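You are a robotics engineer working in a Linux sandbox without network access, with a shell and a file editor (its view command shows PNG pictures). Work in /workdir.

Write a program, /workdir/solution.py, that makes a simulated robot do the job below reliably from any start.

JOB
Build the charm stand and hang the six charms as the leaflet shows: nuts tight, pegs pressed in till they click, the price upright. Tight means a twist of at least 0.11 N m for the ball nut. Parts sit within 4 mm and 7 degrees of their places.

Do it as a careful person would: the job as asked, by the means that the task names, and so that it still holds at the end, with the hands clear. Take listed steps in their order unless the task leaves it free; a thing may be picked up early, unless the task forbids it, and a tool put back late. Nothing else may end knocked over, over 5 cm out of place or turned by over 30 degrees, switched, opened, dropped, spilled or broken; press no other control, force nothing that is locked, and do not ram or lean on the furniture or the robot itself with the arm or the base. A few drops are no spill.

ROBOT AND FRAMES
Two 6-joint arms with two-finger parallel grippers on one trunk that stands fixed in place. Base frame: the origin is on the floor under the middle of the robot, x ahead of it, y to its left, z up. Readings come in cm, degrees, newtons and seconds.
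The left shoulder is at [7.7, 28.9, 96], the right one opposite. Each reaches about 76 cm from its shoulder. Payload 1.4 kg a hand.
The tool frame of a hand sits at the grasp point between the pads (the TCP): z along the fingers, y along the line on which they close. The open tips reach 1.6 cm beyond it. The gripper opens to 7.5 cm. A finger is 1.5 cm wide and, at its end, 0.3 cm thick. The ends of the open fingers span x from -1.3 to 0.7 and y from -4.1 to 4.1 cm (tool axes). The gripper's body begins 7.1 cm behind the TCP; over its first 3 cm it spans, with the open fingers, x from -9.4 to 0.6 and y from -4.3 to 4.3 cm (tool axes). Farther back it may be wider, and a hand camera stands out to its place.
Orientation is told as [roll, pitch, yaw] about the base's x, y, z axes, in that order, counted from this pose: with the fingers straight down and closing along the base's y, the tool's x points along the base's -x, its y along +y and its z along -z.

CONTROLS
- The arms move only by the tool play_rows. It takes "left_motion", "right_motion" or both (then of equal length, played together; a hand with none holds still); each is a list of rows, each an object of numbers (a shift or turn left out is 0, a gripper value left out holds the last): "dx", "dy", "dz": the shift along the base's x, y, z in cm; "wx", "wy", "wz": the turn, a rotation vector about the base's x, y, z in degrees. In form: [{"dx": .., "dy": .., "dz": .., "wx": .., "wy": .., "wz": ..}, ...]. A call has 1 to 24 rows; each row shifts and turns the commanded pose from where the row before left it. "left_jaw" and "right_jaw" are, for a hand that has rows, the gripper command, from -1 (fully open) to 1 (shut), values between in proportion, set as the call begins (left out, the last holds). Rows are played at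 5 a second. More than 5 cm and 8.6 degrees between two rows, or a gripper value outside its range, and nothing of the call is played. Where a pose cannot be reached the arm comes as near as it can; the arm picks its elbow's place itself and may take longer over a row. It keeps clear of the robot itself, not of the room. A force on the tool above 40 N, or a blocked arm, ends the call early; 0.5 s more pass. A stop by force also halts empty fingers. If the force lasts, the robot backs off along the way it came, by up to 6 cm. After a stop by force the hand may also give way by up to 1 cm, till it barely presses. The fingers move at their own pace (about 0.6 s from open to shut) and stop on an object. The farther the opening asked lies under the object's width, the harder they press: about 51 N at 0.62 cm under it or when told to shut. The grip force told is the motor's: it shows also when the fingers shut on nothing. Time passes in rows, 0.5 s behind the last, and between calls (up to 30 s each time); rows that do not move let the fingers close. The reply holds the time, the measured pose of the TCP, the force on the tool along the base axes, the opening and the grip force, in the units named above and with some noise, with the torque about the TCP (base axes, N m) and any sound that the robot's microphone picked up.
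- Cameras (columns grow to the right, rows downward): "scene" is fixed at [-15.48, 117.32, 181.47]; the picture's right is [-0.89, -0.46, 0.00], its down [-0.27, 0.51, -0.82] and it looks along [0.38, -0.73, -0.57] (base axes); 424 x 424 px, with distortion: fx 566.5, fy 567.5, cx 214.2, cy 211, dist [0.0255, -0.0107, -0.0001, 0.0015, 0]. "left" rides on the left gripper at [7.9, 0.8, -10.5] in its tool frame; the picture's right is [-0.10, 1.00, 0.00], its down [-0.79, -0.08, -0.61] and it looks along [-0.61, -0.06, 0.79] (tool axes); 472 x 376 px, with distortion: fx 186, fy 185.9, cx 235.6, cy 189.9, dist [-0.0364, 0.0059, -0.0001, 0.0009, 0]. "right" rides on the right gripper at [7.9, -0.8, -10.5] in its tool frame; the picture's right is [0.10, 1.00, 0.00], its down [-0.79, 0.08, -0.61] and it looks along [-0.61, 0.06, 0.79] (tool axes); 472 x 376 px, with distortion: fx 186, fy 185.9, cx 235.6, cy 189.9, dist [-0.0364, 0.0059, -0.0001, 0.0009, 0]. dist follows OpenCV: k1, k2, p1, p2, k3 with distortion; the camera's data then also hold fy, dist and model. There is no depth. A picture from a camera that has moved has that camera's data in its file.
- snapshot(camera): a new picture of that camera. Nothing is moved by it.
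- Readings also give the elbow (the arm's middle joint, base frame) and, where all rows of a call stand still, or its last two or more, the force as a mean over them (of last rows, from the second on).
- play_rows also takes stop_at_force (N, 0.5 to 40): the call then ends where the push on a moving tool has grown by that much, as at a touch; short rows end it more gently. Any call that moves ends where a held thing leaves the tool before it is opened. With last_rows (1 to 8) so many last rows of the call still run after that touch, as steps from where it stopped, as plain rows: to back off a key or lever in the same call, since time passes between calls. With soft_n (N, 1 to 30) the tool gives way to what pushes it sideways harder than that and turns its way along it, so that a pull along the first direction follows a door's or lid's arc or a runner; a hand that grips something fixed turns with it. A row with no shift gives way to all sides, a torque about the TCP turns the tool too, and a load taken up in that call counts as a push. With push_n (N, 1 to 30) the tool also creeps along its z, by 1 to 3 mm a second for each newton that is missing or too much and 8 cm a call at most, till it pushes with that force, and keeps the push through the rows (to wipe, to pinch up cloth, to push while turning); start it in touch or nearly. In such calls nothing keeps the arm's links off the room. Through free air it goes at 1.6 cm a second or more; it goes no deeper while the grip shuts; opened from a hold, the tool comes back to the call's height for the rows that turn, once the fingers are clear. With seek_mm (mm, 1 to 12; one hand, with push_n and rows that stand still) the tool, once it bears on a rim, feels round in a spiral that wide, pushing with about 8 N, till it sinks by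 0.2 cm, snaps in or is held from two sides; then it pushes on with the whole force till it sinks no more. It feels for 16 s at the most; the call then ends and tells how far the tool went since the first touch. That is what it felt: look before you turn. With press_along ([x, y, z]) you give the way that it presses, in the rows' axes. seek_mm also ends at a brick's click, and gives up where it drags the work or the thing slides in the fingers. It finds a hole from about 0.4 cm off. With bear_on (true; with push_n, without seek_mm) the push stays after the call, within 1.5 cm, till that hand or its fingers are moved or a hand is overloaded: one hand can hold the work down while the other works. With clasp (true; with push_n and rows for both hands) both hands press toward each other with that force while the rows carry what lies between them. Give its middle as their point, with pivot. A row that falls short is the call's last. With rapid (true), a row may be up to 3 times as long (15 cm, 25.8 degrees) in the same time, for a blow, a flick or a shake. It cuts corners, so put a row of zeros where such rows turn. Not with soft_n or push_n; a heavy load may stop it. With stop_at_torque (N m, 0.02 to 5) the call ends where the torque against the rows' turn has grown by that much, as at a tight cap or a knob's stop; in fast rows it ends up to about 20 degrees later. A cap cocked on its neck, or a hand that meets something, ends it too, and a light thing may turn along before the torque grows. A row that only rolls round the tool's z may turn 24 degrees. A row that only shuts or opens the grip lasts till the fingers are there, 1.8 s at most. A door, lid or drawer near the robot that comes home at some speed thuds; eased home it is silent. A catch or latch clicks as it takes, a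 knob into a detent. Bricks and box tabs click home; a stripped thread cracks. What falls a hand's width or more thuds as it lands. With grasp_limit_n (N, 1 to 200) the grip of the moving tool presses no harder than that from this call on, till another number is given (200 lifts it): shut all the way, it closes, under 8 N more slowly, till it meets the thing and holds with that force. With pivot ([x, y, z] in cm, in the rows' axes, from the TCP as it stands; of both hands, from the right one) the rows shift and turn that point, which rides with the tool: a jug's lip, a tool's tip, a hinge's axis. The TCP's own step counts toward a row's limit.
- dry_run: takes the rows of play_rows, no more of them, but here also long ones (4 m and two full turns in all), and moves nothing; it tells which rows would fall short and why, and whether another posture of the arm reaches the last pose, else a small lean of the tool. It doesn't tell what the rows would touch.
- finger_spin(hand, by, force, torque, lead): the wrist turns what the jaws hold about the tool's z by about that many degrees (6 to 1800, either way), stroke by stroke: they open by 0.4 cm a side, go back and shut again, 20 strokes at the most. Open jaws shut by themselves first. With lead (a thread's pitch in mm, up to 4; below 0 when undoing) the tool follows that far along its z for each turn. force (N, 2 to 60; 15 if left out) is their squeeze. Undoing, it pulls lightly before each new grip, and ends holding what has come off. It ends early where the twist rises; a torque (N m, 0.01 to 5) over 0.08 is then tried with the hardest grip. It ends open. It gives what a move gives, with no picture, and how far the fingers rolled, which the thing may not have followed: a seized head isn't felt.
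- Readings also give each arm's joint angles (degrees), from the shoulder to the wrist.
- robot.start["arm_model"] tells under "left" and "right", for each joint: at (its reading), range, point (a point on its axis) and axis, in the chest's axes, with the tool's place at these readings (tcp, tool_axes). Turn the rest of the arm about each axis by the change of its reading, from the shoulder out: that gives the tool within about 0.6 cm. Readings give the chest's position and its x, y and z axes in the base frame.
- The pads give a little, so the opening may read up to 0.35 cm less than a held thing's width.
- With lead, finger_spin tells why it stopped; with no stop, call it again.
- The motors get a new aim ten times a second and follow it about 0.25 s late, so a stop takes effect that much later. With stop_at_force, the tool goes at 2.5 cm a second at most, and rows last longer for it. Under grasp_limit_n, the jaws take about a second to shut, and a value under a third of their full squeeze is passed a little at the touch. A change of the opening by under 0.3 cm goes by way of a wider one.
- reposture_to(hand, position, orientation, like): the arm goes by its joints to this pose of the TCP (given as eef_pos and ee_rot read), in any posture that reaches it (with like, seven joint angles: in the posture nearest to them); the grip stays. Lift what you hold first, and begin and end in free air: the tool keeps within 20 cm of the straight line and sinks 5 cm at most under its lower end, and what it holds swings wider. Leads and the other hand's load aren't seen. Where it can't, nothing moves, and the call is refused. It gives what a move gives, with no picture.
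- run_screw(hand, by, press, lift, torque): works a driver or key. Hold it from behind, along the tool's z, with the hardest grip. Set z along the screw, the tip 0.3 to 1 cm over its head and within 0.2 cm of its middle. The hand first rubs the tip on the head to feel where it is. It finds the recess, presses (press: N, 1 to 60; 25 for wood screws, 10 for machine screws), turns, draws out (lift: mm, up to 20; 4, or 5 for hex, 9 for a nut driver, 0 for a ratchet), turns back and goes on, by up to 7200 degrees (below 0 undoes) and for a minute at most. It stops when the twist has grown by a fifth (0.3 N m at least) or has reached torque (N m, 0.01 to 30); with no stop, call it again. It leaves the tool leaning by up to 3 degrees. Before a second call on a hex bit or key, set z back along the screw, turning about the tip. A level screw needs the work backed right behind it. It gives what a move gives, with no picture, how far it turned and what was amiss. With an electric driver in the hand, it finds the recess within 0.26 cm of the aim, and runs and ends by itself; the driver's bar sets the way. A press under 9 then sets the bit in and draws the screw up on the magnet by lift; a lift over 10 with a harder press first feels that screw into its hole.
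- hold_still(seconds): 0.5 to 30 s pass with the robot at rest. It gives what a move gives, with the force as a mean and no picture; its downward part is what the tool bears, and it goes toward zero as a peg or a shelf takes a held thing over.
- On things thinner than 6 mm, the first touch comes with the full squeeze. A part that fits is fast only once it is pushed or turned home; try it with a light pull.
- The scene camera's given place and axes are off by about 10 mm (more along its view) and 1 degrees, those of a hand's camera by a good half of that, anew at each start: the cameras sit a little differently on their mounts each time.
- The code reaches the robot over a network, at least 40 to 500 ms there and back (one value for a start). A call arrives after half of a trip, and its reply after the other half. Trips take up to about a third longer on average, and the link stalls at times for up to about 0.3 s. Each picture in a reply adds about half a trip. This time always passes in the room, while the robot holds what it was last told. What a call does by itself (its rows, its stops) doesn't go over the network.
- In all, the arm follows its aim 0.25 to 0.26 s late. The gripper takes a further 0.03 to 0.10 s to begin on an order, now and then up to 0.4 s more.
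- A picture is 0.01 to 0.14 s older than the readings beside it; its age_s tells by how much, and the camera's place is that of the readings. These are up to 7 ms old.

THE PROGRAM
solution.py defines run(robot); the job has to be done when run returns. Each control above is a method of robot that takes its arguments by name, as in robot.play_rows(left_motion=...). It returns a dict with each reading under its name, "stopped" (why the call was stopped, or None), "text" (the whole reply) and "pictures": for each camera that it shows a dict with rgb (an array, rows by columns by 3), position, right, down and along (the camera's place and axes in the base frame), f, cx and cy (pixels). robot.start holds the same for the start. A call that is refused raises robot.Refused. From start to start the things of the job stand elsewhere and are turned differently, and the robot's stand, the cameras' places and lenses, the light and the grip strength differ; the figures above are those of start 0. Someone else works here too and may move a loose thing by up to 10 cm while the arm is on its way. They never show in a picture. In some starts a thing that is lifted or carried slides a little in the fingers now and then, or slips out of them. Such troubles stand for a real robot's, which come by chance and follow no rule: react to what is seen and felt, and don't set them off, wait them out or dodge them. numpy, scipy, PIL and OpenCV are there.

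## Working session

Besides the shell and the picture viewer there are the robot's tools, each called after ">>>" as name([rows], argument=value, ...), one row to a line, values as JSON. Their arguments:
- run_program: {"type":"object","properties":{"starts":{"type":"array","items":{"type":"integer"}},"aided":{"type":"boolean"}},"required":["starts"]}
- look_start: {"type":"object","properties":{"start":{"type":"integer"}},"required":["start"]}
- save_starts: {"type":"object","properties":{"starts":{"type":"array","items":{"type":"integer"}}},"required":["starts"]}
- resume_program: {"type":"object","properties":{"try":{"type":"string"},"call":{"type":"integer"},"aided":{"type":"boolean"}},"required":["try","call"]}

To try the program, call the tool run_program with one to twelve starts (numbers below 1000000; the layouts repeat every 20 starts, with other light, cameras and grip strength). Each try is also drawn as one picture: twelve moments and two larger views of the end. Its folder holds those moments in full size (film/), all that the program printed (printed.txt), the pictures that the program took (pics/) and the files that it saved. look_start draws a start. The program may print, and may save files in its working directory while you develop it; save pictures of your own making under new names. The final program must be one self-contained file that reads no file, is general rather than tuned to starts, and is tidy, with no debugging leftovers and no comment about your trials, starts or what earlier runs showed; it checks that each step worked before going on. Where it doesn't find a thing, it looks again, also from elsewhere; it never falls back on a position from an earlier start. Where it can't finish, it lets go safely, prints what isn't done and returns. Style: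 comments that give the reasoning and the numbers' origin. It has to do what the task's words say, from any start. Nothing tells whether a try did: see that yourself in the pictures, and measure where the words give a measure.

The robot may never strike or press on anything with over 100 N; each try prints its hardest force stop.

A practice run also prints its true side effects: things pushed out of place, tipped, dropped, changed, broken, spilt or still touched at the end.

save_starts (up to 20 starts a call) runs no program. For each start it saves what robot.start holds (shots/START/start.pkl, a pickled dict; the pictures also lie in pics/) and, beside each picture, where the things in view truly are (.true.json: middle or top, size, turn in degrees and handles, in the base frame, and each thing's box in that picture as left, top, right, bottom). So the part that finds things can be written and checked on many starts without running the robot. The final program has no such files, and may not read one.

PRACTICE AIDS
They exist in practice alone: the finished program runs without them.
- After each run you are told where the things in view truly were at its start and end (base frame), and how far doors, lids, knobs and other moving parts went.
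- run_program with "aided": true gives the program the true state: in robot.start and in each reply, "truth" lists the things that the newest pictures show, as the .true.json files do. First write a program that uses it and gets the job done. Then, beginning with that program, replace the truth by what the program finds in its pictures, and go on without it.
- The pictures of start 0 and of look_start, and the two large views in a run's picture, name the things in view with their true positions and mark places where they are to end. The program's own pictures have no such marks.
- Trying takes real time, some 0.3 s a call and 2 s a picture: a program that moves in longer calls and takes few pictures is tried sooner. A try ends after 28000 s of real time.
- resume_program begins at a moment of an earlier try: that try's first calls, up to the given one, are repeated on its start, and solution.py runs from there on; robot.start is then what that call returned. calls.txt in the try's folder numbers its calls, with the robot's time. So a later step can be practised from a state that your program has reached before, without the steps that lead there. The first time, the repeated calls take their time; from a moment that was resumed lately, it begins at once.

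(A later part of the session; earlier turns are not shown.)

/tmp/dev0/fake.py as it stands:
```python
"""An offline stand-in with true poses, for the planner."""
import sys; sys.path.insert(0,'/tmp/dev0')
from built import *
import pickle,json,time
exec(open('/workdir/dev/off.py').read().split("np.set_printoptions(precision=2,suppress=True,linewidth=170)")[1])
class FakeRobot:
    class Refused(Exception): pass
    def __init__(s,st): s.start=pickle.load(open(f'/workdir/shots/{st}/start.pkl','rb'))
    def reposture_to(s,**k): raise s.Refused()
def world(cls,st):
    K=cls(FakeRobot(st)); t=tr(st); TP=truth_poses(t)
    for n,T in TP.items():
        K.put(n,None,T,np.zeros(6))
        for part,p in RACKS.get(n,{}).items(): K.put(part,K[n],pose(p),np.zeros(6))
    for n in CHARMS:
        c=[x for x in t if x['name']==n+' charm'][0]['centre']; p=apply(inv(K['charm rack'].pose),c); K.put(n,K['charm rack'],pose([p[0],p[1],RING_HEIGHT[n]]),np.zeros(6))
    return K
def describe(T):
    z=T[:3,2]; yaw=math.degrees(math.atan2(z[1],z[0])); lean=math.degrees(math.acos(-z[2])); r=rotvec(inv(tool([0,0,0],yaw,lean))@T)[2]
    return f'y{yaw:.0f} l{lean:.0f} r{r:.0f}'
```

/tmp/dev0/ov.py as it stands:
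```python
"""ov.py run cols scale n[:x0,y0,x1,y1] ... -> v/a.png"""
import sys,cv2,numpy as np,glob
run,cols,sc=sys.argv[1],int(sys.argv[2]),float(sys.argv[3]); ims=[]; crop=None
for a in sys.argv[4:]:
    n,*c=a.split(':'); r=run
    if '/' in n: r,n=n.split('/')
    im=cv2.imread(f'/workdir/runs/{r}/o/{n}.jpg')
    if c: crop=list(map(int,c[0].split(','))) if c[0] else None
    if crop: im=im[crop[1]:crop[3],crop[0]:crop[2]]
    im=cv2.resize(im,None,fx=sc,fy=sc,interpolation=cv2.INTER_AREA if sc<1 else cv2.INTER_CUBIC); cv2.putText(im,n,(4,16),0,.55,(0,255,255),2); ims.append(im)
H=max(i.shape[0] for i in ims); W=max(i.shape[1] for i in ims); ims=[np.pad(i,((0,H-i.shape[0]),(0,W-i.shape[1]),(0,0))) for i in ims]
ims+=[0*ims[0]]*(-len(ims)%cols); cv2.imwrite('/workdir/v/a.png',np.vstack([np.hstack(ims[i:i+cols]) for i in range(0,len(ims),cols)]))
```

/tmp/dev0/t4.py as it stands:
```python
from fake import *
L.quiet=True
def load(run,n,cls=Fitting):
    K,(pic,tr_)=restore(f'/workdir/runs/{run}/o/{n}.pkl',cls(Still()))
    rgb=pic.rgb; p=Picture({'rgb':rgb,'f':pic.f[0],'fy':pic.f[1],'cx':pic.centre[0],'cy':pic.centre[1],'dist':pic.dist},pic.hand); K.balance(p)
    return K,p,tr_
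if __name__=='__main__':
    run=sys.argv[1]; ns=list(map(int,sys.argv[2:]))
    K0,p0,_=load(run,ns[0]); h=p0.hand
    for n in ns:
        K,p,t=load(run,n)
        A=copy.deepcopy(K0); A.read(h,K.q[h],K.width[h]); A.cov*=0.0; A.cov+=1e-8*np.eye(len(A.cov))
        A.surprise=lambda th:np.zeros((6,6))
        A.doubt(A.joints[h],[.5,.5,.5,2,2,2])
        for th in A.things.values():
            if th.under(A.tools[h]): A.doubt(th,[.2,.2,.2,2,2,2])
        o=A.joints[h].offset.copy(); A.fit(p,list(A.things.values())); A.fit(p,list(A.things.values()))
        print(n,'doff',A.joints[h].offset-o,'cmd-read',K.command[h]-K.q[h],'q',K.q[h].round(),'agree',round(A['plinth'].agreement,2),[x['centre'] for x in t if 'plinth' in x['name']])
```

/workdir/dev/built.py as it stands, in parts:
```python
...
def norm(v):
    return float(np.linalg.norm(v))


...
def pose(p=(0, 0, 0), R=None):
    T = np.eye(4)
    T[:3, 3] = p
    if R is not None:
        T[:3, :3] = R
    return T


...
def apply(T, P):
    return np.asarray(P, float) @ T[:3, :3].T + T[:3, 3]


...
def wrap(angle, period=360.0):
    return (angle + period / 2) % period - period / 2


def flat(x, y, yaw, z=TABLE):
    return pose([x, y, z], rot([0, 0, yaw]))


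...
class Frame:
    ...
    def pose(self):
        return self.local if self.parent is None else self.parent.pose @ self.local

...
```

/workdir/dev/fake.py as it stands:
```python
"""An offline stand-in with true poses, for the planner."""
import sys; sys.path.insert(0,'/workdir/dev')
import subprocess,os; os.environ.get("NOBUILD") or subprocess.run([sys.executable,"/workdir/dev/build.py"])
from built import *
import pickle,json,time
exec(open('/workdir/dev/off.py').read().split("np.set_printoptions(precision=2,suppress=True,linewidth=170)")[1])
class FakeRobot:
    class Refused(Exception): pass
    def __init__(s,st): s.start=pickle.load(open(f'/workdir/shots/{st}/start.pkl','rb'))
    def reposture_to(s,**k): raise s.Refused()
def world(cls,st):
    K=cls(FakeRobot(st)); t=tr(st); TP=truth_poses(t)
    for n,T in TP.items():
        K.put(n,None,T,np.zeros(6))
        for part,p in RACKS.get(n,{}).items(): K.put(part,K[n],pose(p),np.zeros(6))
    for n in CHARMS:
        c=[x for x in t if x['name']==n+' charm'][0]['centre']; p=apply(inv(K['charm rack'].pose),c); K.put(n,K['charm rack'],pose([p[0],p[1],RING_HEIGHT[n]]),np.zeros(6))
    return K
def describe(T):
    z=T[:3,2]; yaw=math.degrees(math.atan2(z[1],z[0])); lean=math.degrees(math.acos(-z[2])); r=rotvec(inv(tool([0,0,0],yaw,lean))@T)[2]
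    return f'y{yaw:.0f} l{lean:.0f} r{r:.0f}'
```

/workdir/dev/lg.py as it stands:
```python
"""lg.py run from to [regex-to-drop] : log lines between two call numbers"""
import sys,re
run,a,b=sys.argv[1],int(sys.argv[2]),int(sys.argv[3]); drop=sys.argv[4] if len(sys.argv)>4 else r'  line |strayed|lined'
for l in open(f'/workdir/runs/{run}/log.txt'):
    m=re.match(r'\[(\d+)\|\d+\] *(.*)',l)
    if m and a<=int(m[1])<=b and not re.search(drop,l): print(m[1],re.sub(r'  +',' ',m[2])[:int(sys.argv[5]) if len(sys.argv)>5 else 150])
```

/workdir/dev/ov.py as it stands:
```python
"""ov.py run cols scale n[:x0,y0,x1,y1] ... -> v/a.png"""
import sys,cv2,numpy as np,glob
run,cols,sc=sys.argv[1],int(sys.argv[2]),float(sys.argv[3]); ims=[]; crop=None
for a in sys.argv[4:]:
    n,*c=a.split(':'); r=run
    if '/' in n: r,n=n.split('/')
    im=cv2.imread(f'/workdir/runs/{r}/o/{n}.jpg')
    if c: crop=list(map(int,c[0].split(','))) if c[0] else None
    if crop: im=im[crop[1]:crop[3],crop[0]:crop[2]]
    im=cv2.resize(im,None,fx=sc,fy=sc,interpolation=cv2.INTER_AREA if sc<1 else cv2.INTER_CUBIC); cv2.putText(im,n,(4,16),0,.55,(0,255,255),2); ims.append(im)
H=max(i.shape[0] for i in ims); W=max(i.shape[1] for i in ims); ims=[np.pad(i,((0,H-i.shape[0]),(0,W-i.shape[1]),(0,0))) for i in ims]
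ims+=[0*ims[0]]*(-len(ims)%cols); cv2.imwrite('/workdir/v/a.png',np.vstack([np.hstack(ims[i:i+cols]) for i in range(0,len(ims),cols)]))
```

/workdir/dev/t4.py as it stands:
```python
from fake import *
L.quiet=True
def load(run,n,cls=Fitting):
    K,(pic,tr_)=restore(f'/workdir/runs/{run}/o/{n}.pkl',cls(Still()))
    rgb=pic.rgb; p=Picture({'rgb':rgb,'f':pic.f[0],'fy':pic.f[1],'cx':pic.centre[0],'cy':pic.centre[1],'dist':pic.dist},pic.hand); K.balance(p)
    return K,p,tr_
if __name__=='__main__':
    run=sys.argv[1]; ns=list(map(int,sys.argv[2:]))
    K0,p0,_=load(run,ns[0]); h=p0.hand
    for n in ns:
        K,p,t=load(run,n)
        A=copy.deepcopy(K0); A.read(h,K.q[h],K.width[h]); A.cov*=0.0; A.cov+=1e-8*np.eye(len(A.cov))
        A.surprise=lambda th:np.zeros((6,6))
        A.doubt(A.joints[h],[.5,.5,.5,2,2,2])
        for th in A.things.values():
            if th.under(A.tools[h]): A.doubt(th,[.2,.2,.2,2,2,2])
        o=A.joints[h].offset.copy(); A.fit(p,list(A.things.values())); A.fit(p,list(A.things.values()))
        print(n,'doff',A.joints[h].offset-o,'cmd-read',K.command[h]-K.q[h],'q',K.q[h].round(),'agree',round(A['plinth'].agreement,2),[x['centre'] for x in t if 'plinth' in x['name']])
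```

View /workdir/runs/039_start91/film.png

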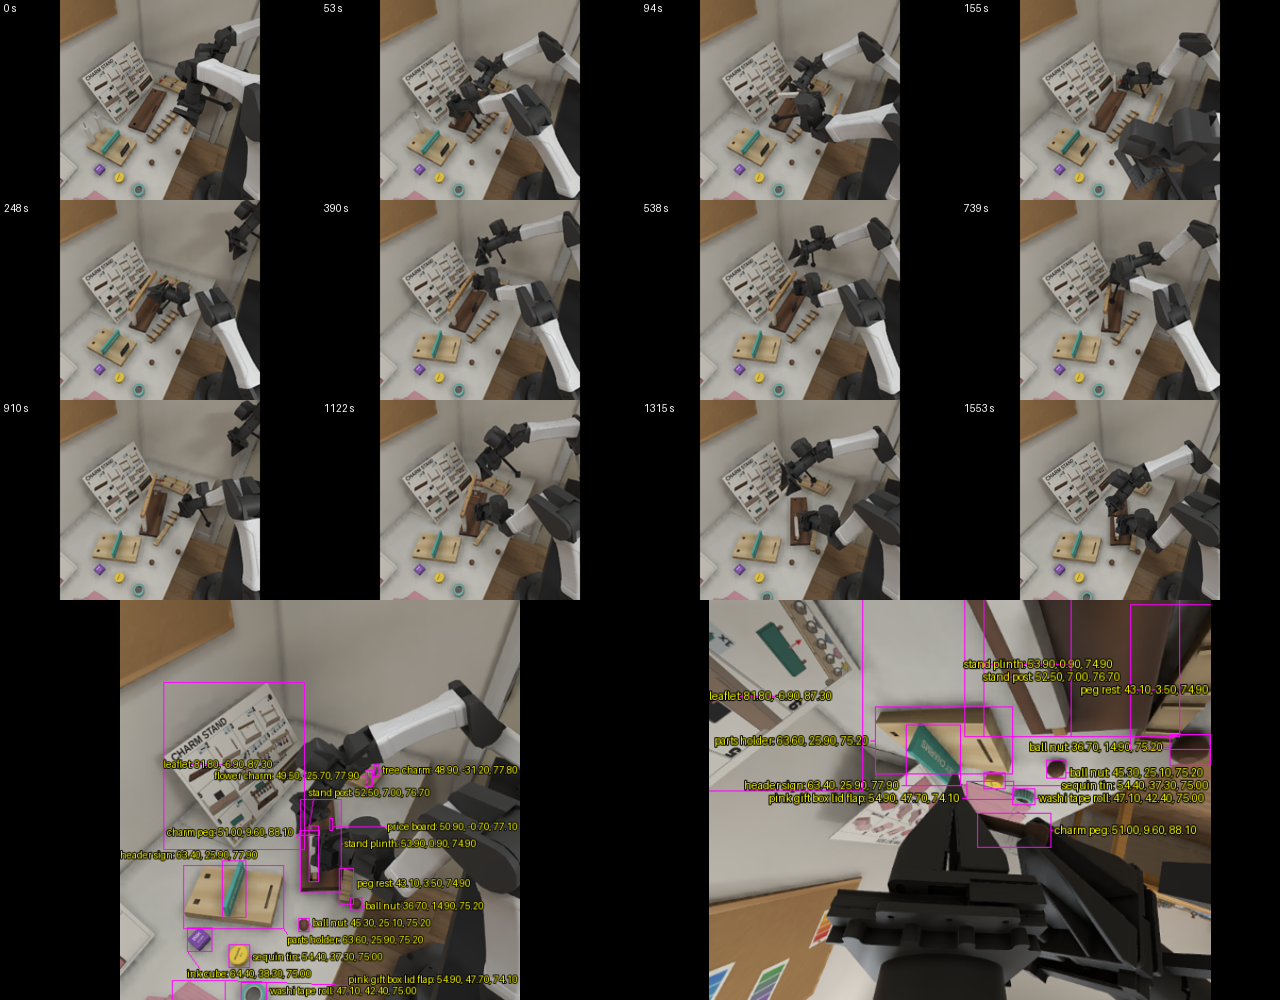

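```bash
cd /workdir; awk -F'[][|]' '$2>=796 && $2<=822' runs/039_start91/trace.txt | cut -c1-200; python3 dev/ov.py 039_start91 3 0.5 293 294 296 298 299 300
```

```text
[797|1209] right 10 aim [61.33  2.72 92.4 ] miss [-0.03 -0.11 -0.27] dq [-0.05 -0.17  0.81 -0.45  0.1  -0.11] q [25. 60. 41. 32. 72. 19.] w 0.0
[799|1211] right 3 aim [62.45  3.67 89.86] miss [-0.07  0.03  0.07] dq [ 0.05  0.59 -1.49  1.19  0.01 -0.  ] q [25. 69. 28. 37. 72. 20.] w 0.0
[806|1220] left 3 aim [52.59  4.28 89.65] miss [-0.04 -0.05 -0.05] dq [ 0.14  0.1   0.15 -0.39  0.23 -0.17] q [ 26.  29. 125. -44.  95.  69.] w 1.23
[807|1221] right 4 aim [62.04  3.5  92.44] miss [ 0.34  0.32 -0.51] dq [ 0.11 -0.4   2.7  -3.61 -0.09  0.05] q [25. 65. 32. 34. 70. 19.] w 0.0
[808|1226] right 11 aim [60.19 -0.07 96.2 ] miss [-0.63 -0.08 -1.53] dq [ 0.14  0.4   1.41  0.47  0.03 -0.02] q [ 20.  45.  70.   8.  50. -15.] w 0.0
[810|1228] right 3 aim [60.19 -0.07 96.2 ] miss [-0.07  0.09 -0.35] dq [ 0.11  0.2   0.34 -0.36  0.03  0.03] q [ 20.  45.  69.   7.  50. -15.] w 0.0
[817|1236] left 3 aim [50.13  3.27 89.55] miss [ 0.43  0.46 -0.06] dq [-0.18  0.38 -0.06 -0.69  1.48 -0.28] q [ 29.  27. 129. -46.  99.  69.] w 1.23
[820|1244] left 22 aim [ 28.59  34.69 103.73] miss [-0.04  0.02  0.24] dq [ 0.32 -0.46 -0.19  0.02  0.58  0.16] q [-19. -19. 107.  72.  70. -42.] w 1.23
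[821|1249] right 18 aim [ 28.27 -34.06 102.9 ] miss [0.01 0.13 0.07] dq [ 0.29 -0.18 -0.   -0.02 -0.05  0.01] q [-17. -17. 108.  73.  71. -39.] w 7.49
```

View /workdir/v/a.png

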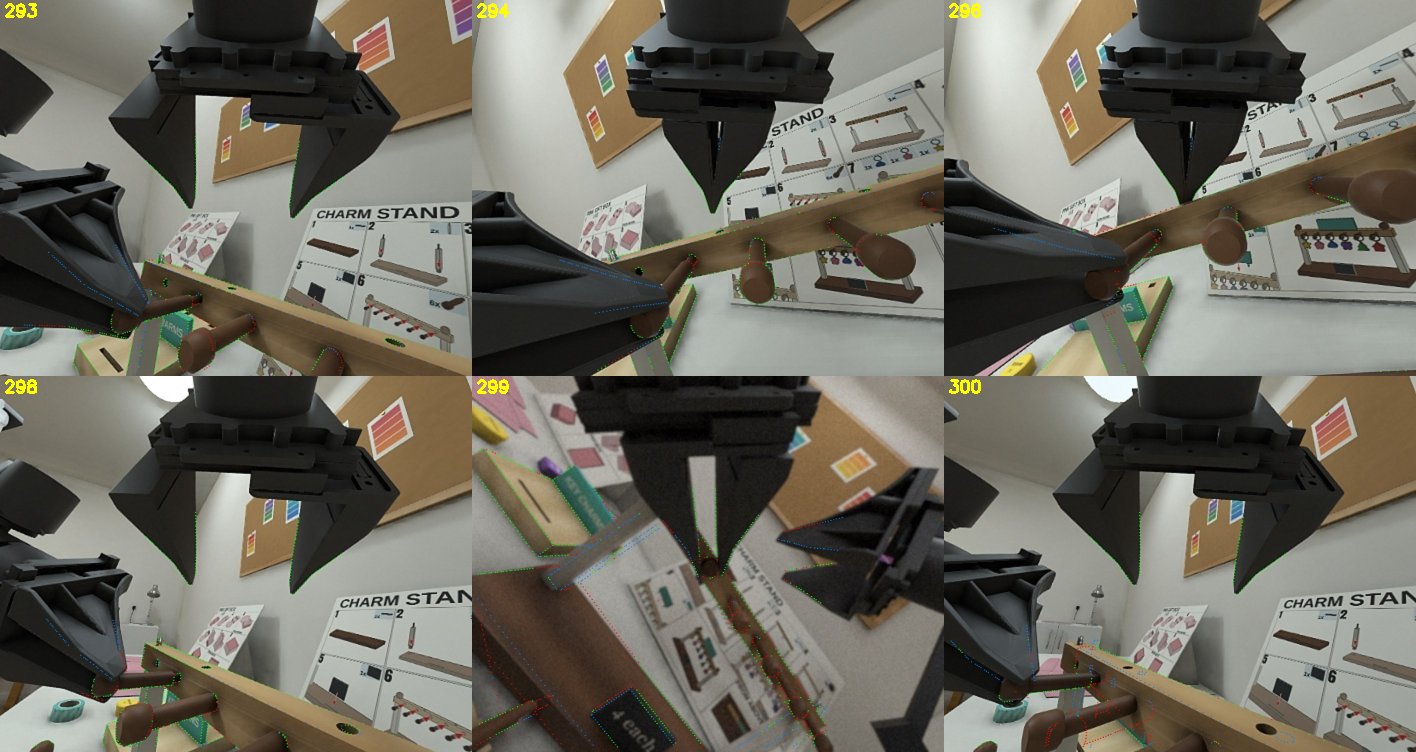

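```bash
cd /workdir/dev; cat > t14.py <<'E'
from t4 import *
import glob
class U(pickle.Unpickler):
    def persistent_load(s,k): return None
for d in sorted(glob.glob('/workdir/runs/039_start*')):
    n=len(glob.glob(d+'/o/*.pkl')); seq={}
    for i in range(60,n+1,3):
        K,(p,T)=U(open(f'{d}/o/{i}.pkl','rb')).load()
        r=[t for t in T if t['name']=='peg rail']
        if not r or r[0]['centre'][2]<89: continue
        r=r[0]; R=flat(*r['centre'][:2],r['yaw']+90,r['centre'][2])
        held=[t.pose[:3,3] for t in K.things.values() if t.parent in K.tools.values()]
        for t in T:
            if t['name']=='charm peg':
                c=apply(inv(R),t['centre'])
                if abs(c[0]+2.7)<0.25 and abs(c[2])<1 and not any(norm(h-t['centre'])<3 for h in held):
                    k=round(2.5-c[1]/4.6); v=(round(wrap(t['yaw']-r['yaw'],180)),t['tilt']-r['tilt'] if 0 else t['tilt'],round(c[2],1))
                    s=seq.setdefault(k,[])
                    if not s or s[-1]!=v: s.append(v)
    if seq: print(d[-2:]); [print('  hole',k,' '.join(f'{a}/{b}/{c}' for a,b,c in s[:16])) for k,s in seq.items()]
print(t)
E
NOBUILD=1 python3 t14.py
```

```text
80
  hole 2 1/90/0.0 6/88/0.1 3/89/0.0 0/90/0.0 7/88/0.2 9/87/0.2 0/90/0.0 9/87/0.1 0/90/0.0 -1/90/0.0 7/88/0.1 -2/91/-0.1 -1/90/0.0 0/90/0.0 7/88/0.1 4/89/0.0
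  hole 3 -1/90/-0.1 -1/90/0.0 0/90/0.0 -2/88/0.2 -2/88/0.0 0/90/0.0 -2/88/0.1 1/90/0.0 0/90/0.0 -1/89/0.0 0/89/0.1 0/91/0.0 -1/90/0.0 0/90/0.0 -1/90/0.0 0/90/0.0
  hole 1 1/90/0.0 1/88/0.0 1/89/0.1 0/90/0.0 1/90/0.0 0/90/0.0 1/90/0.0 0/90/0.0 -1/92/-0.1 -4/95/-0.3
81
  hole 2 -1/90/0.0 2/89/0.0 12/87/0.2 2/90/0.0 1/90/0.0 10/87/0.2 1/90/0.0 4/89/0.1 0/90/0.0 9/87/0.1 0/90/0.0 5/89/0.1 0/90/0.0
83
  hole 5 -1/90/0.0 -2/87/0.1 -1/90/0.0 -1/89/0.0 0/90/0.0 -1/89/0.1 0/90/0.0 -2/88/0.1 0/90/0.0 -2/87/0.2 0/90/0.0 -1/88/0.1 0/90/0.0 -2/88/0.1 -1/89/0.0 0/90/0.0
  hole 4 -2/90/0.0 -1/90/0.0 -2/88/0.1 -1/90/0.0 -2/89/0.1 -1/90/0.0 -1/89/0.1 -1/90/0.0 -2/88/0.1 0/90/0.0 -1/89/0.1 -1/90/0.1 0/90/0.0 0/89/0.0 0/90/0.0 -1/89/0.0
  hole 1 -2/89/0.0
86
  hole 0 0/90/0.0 9/88/0.1 8/88/0.1 0/90/0.0 9/88/0.1 10/87/0.2 0/90/0.0 9/88/0.1 0/90/0.0 10/87/0.2 9/87/0.1 0/90/0.0 9/88/0.1 -1/90/0.0 -4/91/0.0 -5/91/0.0
  hole 4 0/90/0.0 -1/90/0.0 4/87/0.1 -1/90/0.0 -2/91/0.0 3/88/0.1 2/89/0.1 -1/90/0.0 3/88/0.1 0/90/0.0 4/88/0.1 0/90/0.0 4/88/0.2 0/90/0.0 5/88/0.1 0/90/0.0
  hole 3 0/90/0.0 4/88/0.1 0/90/0.0 3/88/0.1 0/90/0.0
90
  hole 5 0/90/0.0 2/89/0.1 1/89/0.1 0/90/0.0 3/88/0.1 2/89/0.1 0/90/0.0 4/88/0.1 2/89/0.1 0/90/0.0 3/88/0.1 5/87/0.1 0/90/0.0 2/89/0.0 1/89/0.0 0/90/0.0
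  hole 0 1/90/0.0 2/88/0.1 1/90/0.0 2/88/0.2 0/90/0.0 1/88/0.1 0/90/0.0 1/88/0.1 0/90/0.0 1/88/0.1 0/90/0.0 1/88/0.2 0/90/0.0 1/88/0.1 0/90/0.0 1/88/0.1
91
  hole 4 2/89/0.0 2/90/0.0 4/89/0.1 7/88/0.1 1/90/0.0 8/88/0.1 6/88/0.1 0/90/0.0 -1/90/0.0 0/90/0.0 4/89/0.1 0/90/0.0 -7/92/-0.1 8/88/0.1 0/90/0.0 8/88/0.2
  hole 5 -2/89/0.1 -3/87/0.2 -3/88/0.2 -1/89/0.0 0/90/0.0 -1/89/0.1 0/90/0.0 2/92/-0.1 -2/88/0.1 0/90/0.0 -2/88/0.2 -3/88/0.1 0/90/0.0 -2/87/0.2 1/92/0.0 0/90/0.0
  hole 3 1/90/0.0 0/90/0.0 1/90/0.0 2/89/0.1 1/90/0.0 -1/92/-0.1 2/88/0.1 0/90/0.0 2/88/0.1 0/90/0.0 3/88/0.2 3/87/0.2 -1/92/0.0 0/90/0.0 3/88/0.1 2/88/0.1
93
  hole 4 3/89/0.0 1/90/0.0 11/87/0.2 9/87/0.1 -1/90/0.0 5/88/0.1 8/88/0.1 -1/90/0.0 7/88/0.1 -1/90/0.0 -6/91/-0.1 -2/90/0.0 -3/90/0.0 -3/91/0.0
  hole 5 -3/91/0.0 5/89/0.1 5/89/0.0 6/88/0.1 4/89/0.1 3/89/0.0
96
  hole 3 1/90/0.0 4/89/0.0 2/90/0.0 3/89/0.0 13/87/0.2 2/90/0.0 1/90/0.0 0/90/0.0 10/88/0.1
  hole 5 1/90/0.0 0/90/0.0 -2/87/0.2 0/90/0.0 -1/88/0.1 -2/88/0.1 0/90/0.0 -2/88/0.1 0/90/0.0 -2/88/0.1
{'name': 'charm peg', 'centre': [43.1, 6.5, 75.8], 'size': [1.4, 1.4, 6.0], 'yaw': -77.0, 'tilt': 90, 'foot_top_z': [75.0, 76.7]}
```

```bash
cd /workdir; n=$(grep -n "STEP peg 5" runs/039_start83/log.txt | head -1 | sed 's/.*\[\([0-9]*\)|.*/\1/'); python3 dev/lg.py 039_start83 $n $((n+75)) "line \[|strayed|CHECKPOINT" 170 | head -60; n=$(grep -n "STEP peg 4" runs/039_start93/log.txt | head -1 | sed 's/.*\[\([0-9]*\)|.*/\1/'); python3 dev/lg.py 039_start93 $n 980 "line \[|strayed|CHECKPOINT" 170 | head -50
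```

```text
664 DONE peg 4 259 s cpu 129
664 STEP draw
664 DONE draw 0 s cpu 129
664 STEP peg 5
664 peg plans [[5.2, 5.2], [3.7, 4.5]] [[2.4, 2.7], [2.4, 2.7]]
664 PLAN peg 3 right 2.74 [-5.07 0. -0.87] [ 0.77 -0. 0.64] NoneType []
667 LOOK 253 right peg0:0.50/28 peg2:0.17/6 flower:0.56/9
667 CHECK peg 3 14 0.86
669 LOOK 254 right peg0:0.40/30
669 CHECK peg 3 13 0.77
670 at grip [-0.12 0.05 -0.07] [-0.06 -0.3 0.01]
671 clasp peg 3 right 1.22 of 1.4
673 LOOK 255 right peg0:0.43/37 peg3:0.67/6 house:0.54/13
673 PICKED peg 3 6 0.67 3.84
673 PLAN peg 3 right 0 [-4.9 -0.01 0.83] [ 0.77 -0. -0.64] NoneType [np.float64(4.037168886386619)]
675 LOOK 256 right peg3:0.86/7 peg5:0.33/6
675 watch 0.09 0.09 [ 16.76 -12.37 -0.1 ]
677 LOOK 257 left peg3:0.03/33 peg4:0.22/9 star:0.25/8 house:0.00/9
679 LOOK 258 left peg3:0.38/32 peg4:0.38/8 peg5:0.00/14 star:0.11/9 house:0.11/9
680 LOOK 259 right peg1:0.30/10 peg3:0.57/7 peg5:0.42/12
684 lined [-0.79 -0.3 0.04] [0.09 0.14 0.07] elbow 103.47
686 touched [0.43 0.13 0.06]
688 LOOK 260 left peg3:0.29/28 peg4:0.29/7 peg5:0.38/8 star:0.11/9 butterfly:0.56/9 house:0.22/9
689 LOOK 261 right kitrack:0.57/21 peg1:0.47/17 peg3:0.29/7 peg4:0.57/23 peg5:0.31/16
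689 rubbed [ 0.6 -0.09 0.2 ] -0.54 [(63.1, 2.1, 89.5, -69.0, 90)]
691 surprise peg 3 0.36 5.33 9.02
691 LOOK 262 left kitrack:0.25/60 peg1:0.50/6 peg3:0.55/22 peg5:0.21/14
694 LOOK 263 left kitrack:0.31/59 peg3:0.35/31 peg4:0.43/7 peg5:0.00/9 house:0.15/13
695 surprise kit rack 6.85 12.4 2.65
695 LOOK 264 right kitrack:0.50/18 peg1:0.47/19 peg3:0.50/6 peg4:0.58/24
695 pressed 7 [ 1. -0.64 1.18]
698 watch 0.09 0.09 [ 13.27 -10.22 -5.63]
700 LOOK 265 left peg1:0.30/10 peg2:0.30/10 peg3:0.32/37 peg4:0.36/22
701 LOOK 266 right peg1:0.44/18 peg3:0.86/7 peg5:0.54/13
701 PECK peg 3 0 [False] [-0.01 0. -0. ] [ 0.6 -0.09 0.2 ] [(63.0, 2.0, 89.5, -69.0, 90), (47.7, 5.2, 75.8, -88.0, 90)]
711 lined [-0.88 -0.37 -0.07] [0.08 0.13 0.1 ] elbow 102.34
713 touched [ 0.42 0.2 -0.05]
715 LOOK 267 left peg3:0.26/31 peg5:0.50/18 butterfly:0.56/9
716 LOOK 268 right peg3:0.89/9
716 rubbed [0.41 0.18 0.05] -0.45 [(63.0, 2.0, 89.5, -69.0, 90)]
718 LOOK 269 left kitrack:0.57/60 peg1:0.56/9 peg3:0.53/34 peg5:0.22/23
721 LOOK 270 left kitrack:0.32/59 peg3:0.32/38 peg4:0.33/9 peg5:0.47/15
722 surprise kit rack 10.08 16.91 2.45
722 LOOK 271 right peg3:1.00/9
722 pressed 7 [0.52 0.17 0.28]
723 !! play_rows stopped in row 4 (left hand): the arm was blocked (hand on something outside); the commanded pose is now the measured one
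726 !! play_rows left hand out of reach, approached as far as the arm can: row 6 (row 6: the arm would meet the other arm; short by 2.5 cm and 5.0 degrees) | stopped in row 7
729 surprise kit rack 1.85 7.05 4.26
729 LOOK 272 left kitrack:0.51/59 peg3:0.34/44 peg4:0.22/9 peg5:0.50/16
730 LOOK 273 right peg3:0.78/9
730 pressed 18 [ 0.47 -0. 0.37]
733 watch 0.08 0.08 [ 10.76 -11.35 -9.03]
735 LOOK 274 left peg3:0.30/43 peg5:0.58/31
736 LOOK 275 right peg3:0.50/8
736 PECK peg 3 1 [False] [-0. 0.01 -0.03] [0.41 0.18 0.05] [(63.1, 2.1, 89.5, -69.0, 90), (47.7, 5.2, 75.8, -88.0, 90)]
905 DONE peg 3 549 s cpu 190
905 STEP draw
905 DONE draw 0 s cpu 190
905 STEP peg 4
905 peg plans [[2.4, 5.3, 3.3], [4.6, 3.0, 4.8]] [[2.7, 2.5, 3.4], [2.7, 2.5, 2.9]]
905 PLAN peg 0 left 2.69 [-5.07 0. 0.87] [ 0.77 0. -0.64] NoneType []
907 LOOK 296 left peg1:0.58/19 peg4:0.28/32
907 CHECK peg 0 18 0.89
909 LOOK 297 left price:0.54/28 peg1:0.42/19 peg2:0.58/19 peg4:0.40/35
909 CHECK peg 0 16 0.88
911 at grip [ 0.05 0.1 -0. ] [-0.14 -0.17 0.32]
912 clasp peg 0 left 1.24 of 1.4
914 LOOK 298 left peg2:0.47/19 peg4:0.38/39
914 PICKED peg 0 5 1.0 3.68
914 PLAN peg 0 left 0 [-5.04 0.01 0.84] [ 0.77 0. -0.64] NoneType [np.float64(3.4586206032198956)]
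917 LOOK 299 left peg0:1.00/7 peg2:0.32/25 peg3:0.28/18
917 watch 0.09 0.05 [ 10.98 7.17 -11.33]
919 LOOK 300 right peg0:0.38/48 house:0.59/17
921 LOOK 301 left peg0:1.00/7 peg2:0.56/25 peg3:0.35/20
922 LOOK 302 right peg0:0.41/46 house:0.59/17
925 lined [-0.69 0.04 -0.12] [0.07 0.07 0.08] elbow 106.73
928 touched [ 0.34 -0.01 -0.03]
930 LOOK 303 left peg0:1.00/7 peg3:0.53/19
931 LOOK 304 right peg0:0.43/46 house:0.38/13
931 rubbed [-0.38 -0.59 0.05] 0.31 [(57.6, -10.5, 89.5, -97.0, 90)]
933 LOOK 305 left peg0:1.00/7 peg2:0.55/22 peg3:0.56/18
934 LOOK 306 right peg0:0.37/49 house:0.36/14
934 PECK peg 0 0 [False] [-0. -0. -0.] [-0.38 -0.59 0.05] [(57.6, -10.5, 89.5, -97.0, 90), (51.5, -12.6, 89.6, -97.0, 89)]
938 lined [-0.76 0.05 -0.06] [0.07 0.07 0.08] elbow 107.09
939 touched [ 0.2 -0.03 -0.03]
941 LOOK 307 left peg0:1.00/7 peg2:0.52/27 peg3:0.55/22
942 LOOK 308 right peg0:0.41/37 peg5:0.50/14 house:0.27/11
942 rubbed [0.48 0.51 0.05] -0.62 [(57.7, -10.5, 89.5, -97.0, 89)]
944 LOOK 309 right peg0:0.45/40 peg3:0.28/68
948 LOOK 310 left peg0:1.00/7
949 LOOK 311 right peg0:0.53/49 peg3:0.57/28
949 pressed 7 [0.36 0.37 0.1 ]
950 !! play_rows stopped in row 6 (right hand): the arm was blocked (hand on something outside); the commanded pose is now the measured one
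953 !! play_rows stopped in row 10 (right hand): the arm was blocked (hand on something outside); the commanded pose is now the measured one
956 LOOK 312 left peg0:1.00/7 peg3:0.52/23
957 LOOK 313 right peg0:0.52/48 peg3:0.45/29
957 pressed 18 [0.29 0.35 0.25]
960 watch 0.08 0.06 [10.14 7.14 -8.82]
963 LOOK 314 left kitrack:0.43/7 peg0:1.00/7 peg2:0.56/25 peg3:0.42/19
964 LOOK 315 right peg0:0.46/48 peg2:0.43/42 peg3:0.54/67
964 PECK peg 0 1 [False] [-0.21 0.03 0.04] [0.48 0.51 0.05] [(57.6, -10.5, 89.5, -97.0, 90), (52.2, -11.7, 89.7, -93.0, 89)]
969 lined [-1.04 0.16 0.05] [0.06 0.06 0.06] elbow 107.43
971 touched [ 0.4 -0.12 0.06]
972 LATE
```

```bash
cd /workdir; python3 dev/ov.py 039_start83 3 0.5 256 257 258 260 261 265; cp v/a.png v/b.png; python3 dev/ov.py 039_start93 3 0.5 299 300 302 304 307 308
```

```text
(no output)
```

View /workdir/v/b.png

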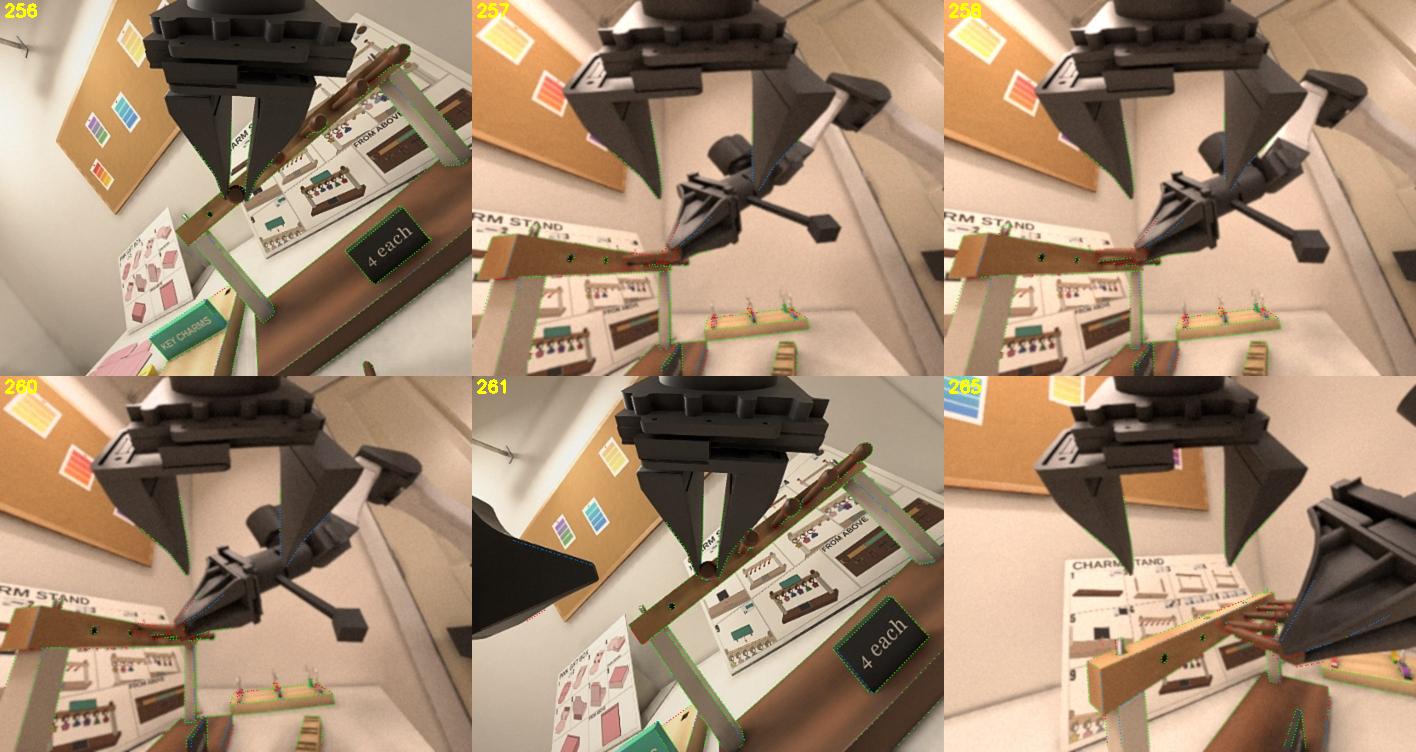

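View /workdir/v/a.png

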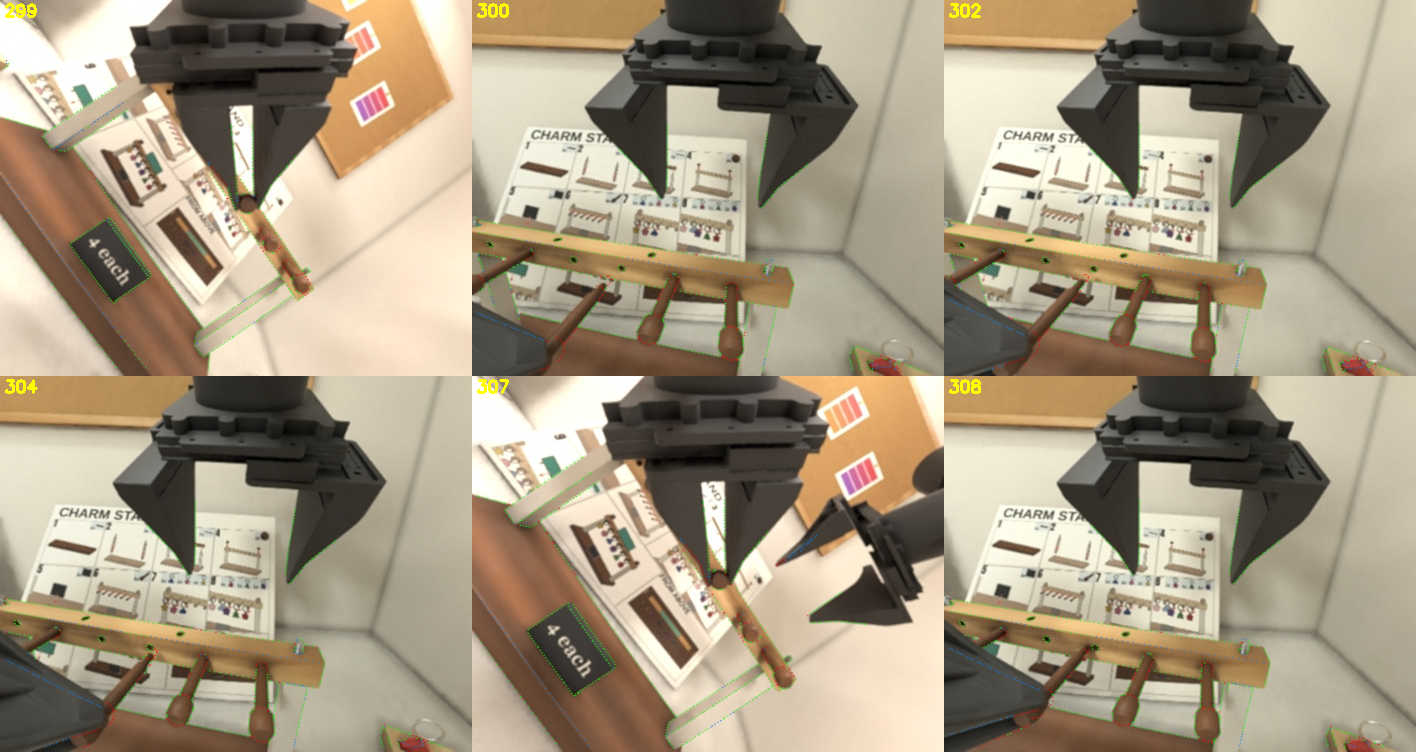

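```bash
cd /workdir; sed -n 60,106p src/40_vision.py; sed -n 338,466p src/40_vision.py
```

```text
        """For each pose in the camera's frame: the material inside an outline, less that outside it."""
        points = np.einsum("kij,nj->kni", poses[:, :3, :3], probes[:, :6].reshape(-1, 3)) + poses[:, None, :3, 3]
        points = points.reshape(len(poses), -1, 2, 3).astype(np.float32)
        total = np.zeros(len(poses))
        for material in np.unique(probes[:, 6]).astype(int):
            found = self.lookup(points[:, probes[:, 6] == material], material)
            total += (found[..., 0] * (1 - found[..., 1])).sum(1)
        return total / len(probes)

    def steps(self, marks, uv, normal, reach):
        """Looks across each edge, reach pixels either way, for the step of colour that it should make.

        Returns each pixel's exact offset and score, and whether the edge can be seen where it should be."""
        t = np.arange(-reach - 2, reach + 3.0)
        path = uv[:, None] + t[:, None] * normal[:, None]
        side = 0.8 * normal[:, None, ::-1] * [1, -1]
        rgb = (sample(self.rgb, path) + sample(self.rgb, path + side) + sample(self.rgb, path - side)) / 3
        tint = sample(self.tint, path)
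        material, kind = marks[:, 10].astype(int), marks[:, 11, None]
        like = likeness(tint, PALETTE[material][:, None])
        inside, outside = like[:, :-4], like[:, 4:]
        step = rgb[:, 2:] - rgb[:, :-2]
        size = np.linalg.norm(step, axis=2)
        before, at, after = size[:, :-2], size[:, 1:-1], size[:, 2:]
        peak = (at > before) & (at >= after)
        offset = t[2:-2] + np.where(peak, (before - after) / np.minimum(2 * (before - 2 * at + after), -1e-6), 0)
        pale = (material >= M["white"])[:, None]  # as pale as the room, so anything may lie beyond
        fitting = np.select([kind == HOLE, kind == CREASE, pale],
                            [(0.2 + 0.8 * outside) * (step[:, 1:-1].sum(2) > 0), 0.5 * inside * outside, 0.1 + 0.9 * inside],
                            (0.05 + 0.95 * inside) * (1 - 0.9 * outside))
        middle = [reach, reach + 4]
        dark = likeness(tint[:, middle], PALETTE[M["black"]]).min(1) > 0.5
        blends = pale[:, 0] & (like[:, middle].min(1) > 0.4) & (at[:, reach] < 0.03)
        return offset, peak * fitting * at ** 2 / (at ** 2 + 0.05 ** 2), ~dark & ~blends

    def match(self, marks, uv, normal, spread):
        """Each edge's likeliest offset within about spread pixels, its weight, and whether it can be seen."""
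        offset, score, visible = self.steps(marks, uv, normal, int(2.5 * spread.max()) + 1)
        score = score * np.exp(-0.5 * (offset / spread[:, None]) ** 2)
        best = np.arange(len(score)), score.argmax(1)
        return offset[best], score[best] ** 2 / (score.sum(1) + 0.05), visible


# ---------------------------------------------------------------- the estimate
# The readings are off by degrees, but mostly through a constant offset in each joint and in
# each arm's foot. One Kalman filter holds those, the cameras' seats and the pose of each thing, and is
# corrected by the things' edges in every picture. So a held part and its hole are always
        for body in self.bodies():
            T = to_camera @ body.pose
            back = inv(T)
            own = np.array([thing is body for thing in things])[rows[:, 12].astype(int)]
            gripper = body.name not in self.things
            for planes, middle, radius, opaque in body.shape.solids:
                middle = apply(T, middle)
                near = free & (np.linalg.norm(np.cross(rays, middle), axis=1) < radius + 0.3) & ~(own & gripper)
                if opaque and near.any():
                    # The gripper is taken a little larger, so that its edges aren't mistaken for a part's.
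                    free[near] = ~blocked(back[:3, 3], apply(back, points[near]), planes, 0.15 if gripper else -0.02)
        return rows[free]

    def linearise(self, pic, things, marks):
        """Where the marks fall in the picture, their normals, their depth and their response.

        That is given both to a move in the camera's axes and to each of the filter's numbers."""
        eye = self.eyes[pic.hand]
        to_camera = inv(eye.pose)
        owner = marks[:, 12].astype(int)
        T = np.array([to_camera @ thing.pose for thing in things])[owner]
        Q, tangent, out = np.einsum("nij,nkj->kni", T[:, :3, :3], marks[:, :9].reshape(-1, 3, 3))
        Q = Q + T[:, :3, 3]
        uv = pic.project(Q)
        lens = np.stack([(pic.project(Q + 0.01 * axis) - uv) * 100 for axis in np.eye(3)], -1)
        normal = unit(np.einsum("nij,nj->ni", lens, tangent)[:, ::-1] * [1, -1])
        G = np.einsum("ni,nij->nj", normal, lens)
        sign = np.where((G * out).sum(1) < 0, -1, 1)[:, None]
        G = sign * np.hstack([G, np.radians(np.cross(Q, G))])
        J = np.zeros((len(marks), len(self.cov)))
        for i in np.unique(owner):
            J[owner == i] = G[owner == i] @ self.relative(things[i], eye)
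        return uv, normal * sign, Q[:, 2], G, J

    def correct(self, J, offset, weight, moved):
        """One step of the iterated filter; moved is how far the earlier steps went."""
        used = np.nonzero(J.any(0))[0]
        J, cov = J[:, used], self.cov[:, used]
        information = J.T @ (J * weight[:, None])
        gain = np.linalg.solve(np.eye(len(used)) + cov[used] @ information, cov.T).T
        total = gain @ (J.T @ (weight * offset) + information @ moved[used])
        for frame in self.frames:
            frame.nudge((total - moved)[frame.rows])
        gained = gain @ information @ cov.T
        return total, (gained + gained.T) / 2

    def anneal(self, score, G, cov):
        """The offsets, by a move with that covariance, which put most marks on steps; and their log odds."""
        count, reach = len(G), score.shape[1] // 2
        A = G @ np.linalg.cholesky(cov + 1e-9 * np.eye(6))
        moves = self.random.normal(size=(700, 6)) * np.linspace(0, 1.6, 700)[:, None]
        for blur in (4.0, 2.6, 1.7, 1.1, 1.0):
            table = np.minimum(cv2.filter2D(score, -1, np.exp(-0.5 * (np.arange(-9.0, 10) / blur) ** 2)[None]), 1)
            columns = np.clip(np.rint(moves @ A.T).astype(int) + reach, 0, 2 * reach)
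            odds = table[np.arange(count), columns].sum(1) * 0.6 / (1 + count / 120) - 0.5 * (moves ** 2).sum(1)
            best = moves[np.argsort(-odds)[:15]]
            # Steps that move the marks by about the blur, and so go far along what few marks fix.
            stride = np.linalg.cholesky(np.linalg.inv(np.eye(6) + A.T @ A * 6 / (count * blur ** 2)))
            moves = np.vstack([best, np.repeat(best, 20, 0) + self.random.normal(size=(300, 6)) @ stride.T])
        return A @ best[0], odds.max()

    def surprise(self, thing):
        """The covariance of what may happen to a thing unannounced: a push, or a slide in the fingers."""
        if thing.parent in self.tools.values():
            A = carry(inv(thing.local)) * IN_FINGERS * 5
        elif thing.parent is None:
            A = np.diag(ON_TABLE * 0.7)
        else:
            A = np.diag(SHIFTY.get((kind_of(thing.name), thing.parent.name), np.zeros(6)))
        return A @ A.T

    def catch(self, pic, things, marks):
        """Brings the estimate near enough for a narrow search, the best seen things first.

        Each move is tried on a whole thing's edges, so that no edge is taken for its neighbour."""
        eye, owner = self.eyes[pic.hand], marks[:, 12].astype(int)
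        families = [np.array([other.under(thing) for other in things])[owner] for thing in things]
        moved, told = np.zeros(len(self.cov)), np.zeros_like(self.cov)
        for thing, family in sorted(zip(things, families), key=lambda pair: -pair[1].sum()):
            own = marks[family][::max(1, math.ceil(family.sum() / 160))]
            if len(own) < 8 or thing.rows is None:
                continue
            uv, normal, _, G, J = self.linearise(pic, things, own)
            R, extra = self.relative(thing, eye), self.surprise(thing)
            covs = [R @ self.cov @ R.T, R @ self.cov @ R.T + R[:, thing.rows] @ extra @ R[:, thing.rows].T]
            reach = 2.2 * math.sqrt(((G @ covs[1]) * G).sum(1).max())
            if reach < 3:
                continue
            score = pic.steps(own, uv, normal, int(min(reach + 4, 45)))[1]
            offset, odds = self.anneal(score, G, covs[0])
            if extra.any():
                other, other_odds = self.anneal(score, G, covs[1])
                if other_odds > odds + 4:
                    log("   surprise", thing.name, odds, other_odds, np.abs(other).max())  #D
                    self.cov[thing.rows, thing.rows] += extra
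                    offset = other
            hits = pic.match(own, uv + offset[:, None] * normal, normal, np.full(len(own), 1.5))[1]
            step, gained = self.correct(J, offset, hits * (hits.mean() > 0.15) * 8 / (8 + len(own)), 0 * moved)
            moved, told = moved + step, told + gained
            self.cov -= gained
        self.cov += told
        return moved

    def fit(self, pic, things):
        """Draws the estimate onto the picture, first by a wide search and then by a narrow one."""
        for thing in things:
            thing.tally = np.zeros((2, 2), int)
        moved = self.catch(pic, things, self.marks(pic, things)) if things else None
        marks = self.marks(pic, things) if things else []
        if len(marks) < 8:
            return
        owner = marks[:, 12].astype(int)
        # The errors along one thing's edges go together, so many points count for less each.
        crowd = 1 + np.bincount(owner)[owner] / 30
        for spread in (2.2, 1.6, 1.2, 1.0):
            uv, normal, depth, G, J = self.linearise(pic, things, marks)
            offset, weight, visible = pic.match(marks, uv, normal, np.hypot(spread, 0.04 * pic.f[0] / depth))
            variance = (0.3 ** 2 + (0.02 * pic.f[0] / depth) ** 2 + 0.1 * (spread - 1) ** 2) * crowd
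            moved, gained = self.correct(J, offset, weight / variance, moved)
        self.cov -= gained
        telling = visible & (marks[:, 11] == OUTLINE)
        for i, thing in enumerate(things):
            own = telling & (owner == i)
            axes = (inv(self.eyes[pic.hand].pose) @ self.root(thing).pose)[:3, :2]
            across = np.abs(G[own, :3] @ axes).argmax(1)
            thing.tally = np.array([np.bincount(k, minlength=2) for k in (across, across[weight[own] > 0.2])])

    def probes(self, pic, things, frame, margin, most=70, eye=None):
        """Pairs of points just inside and outside the coloured outlines, in frame's axes.
```

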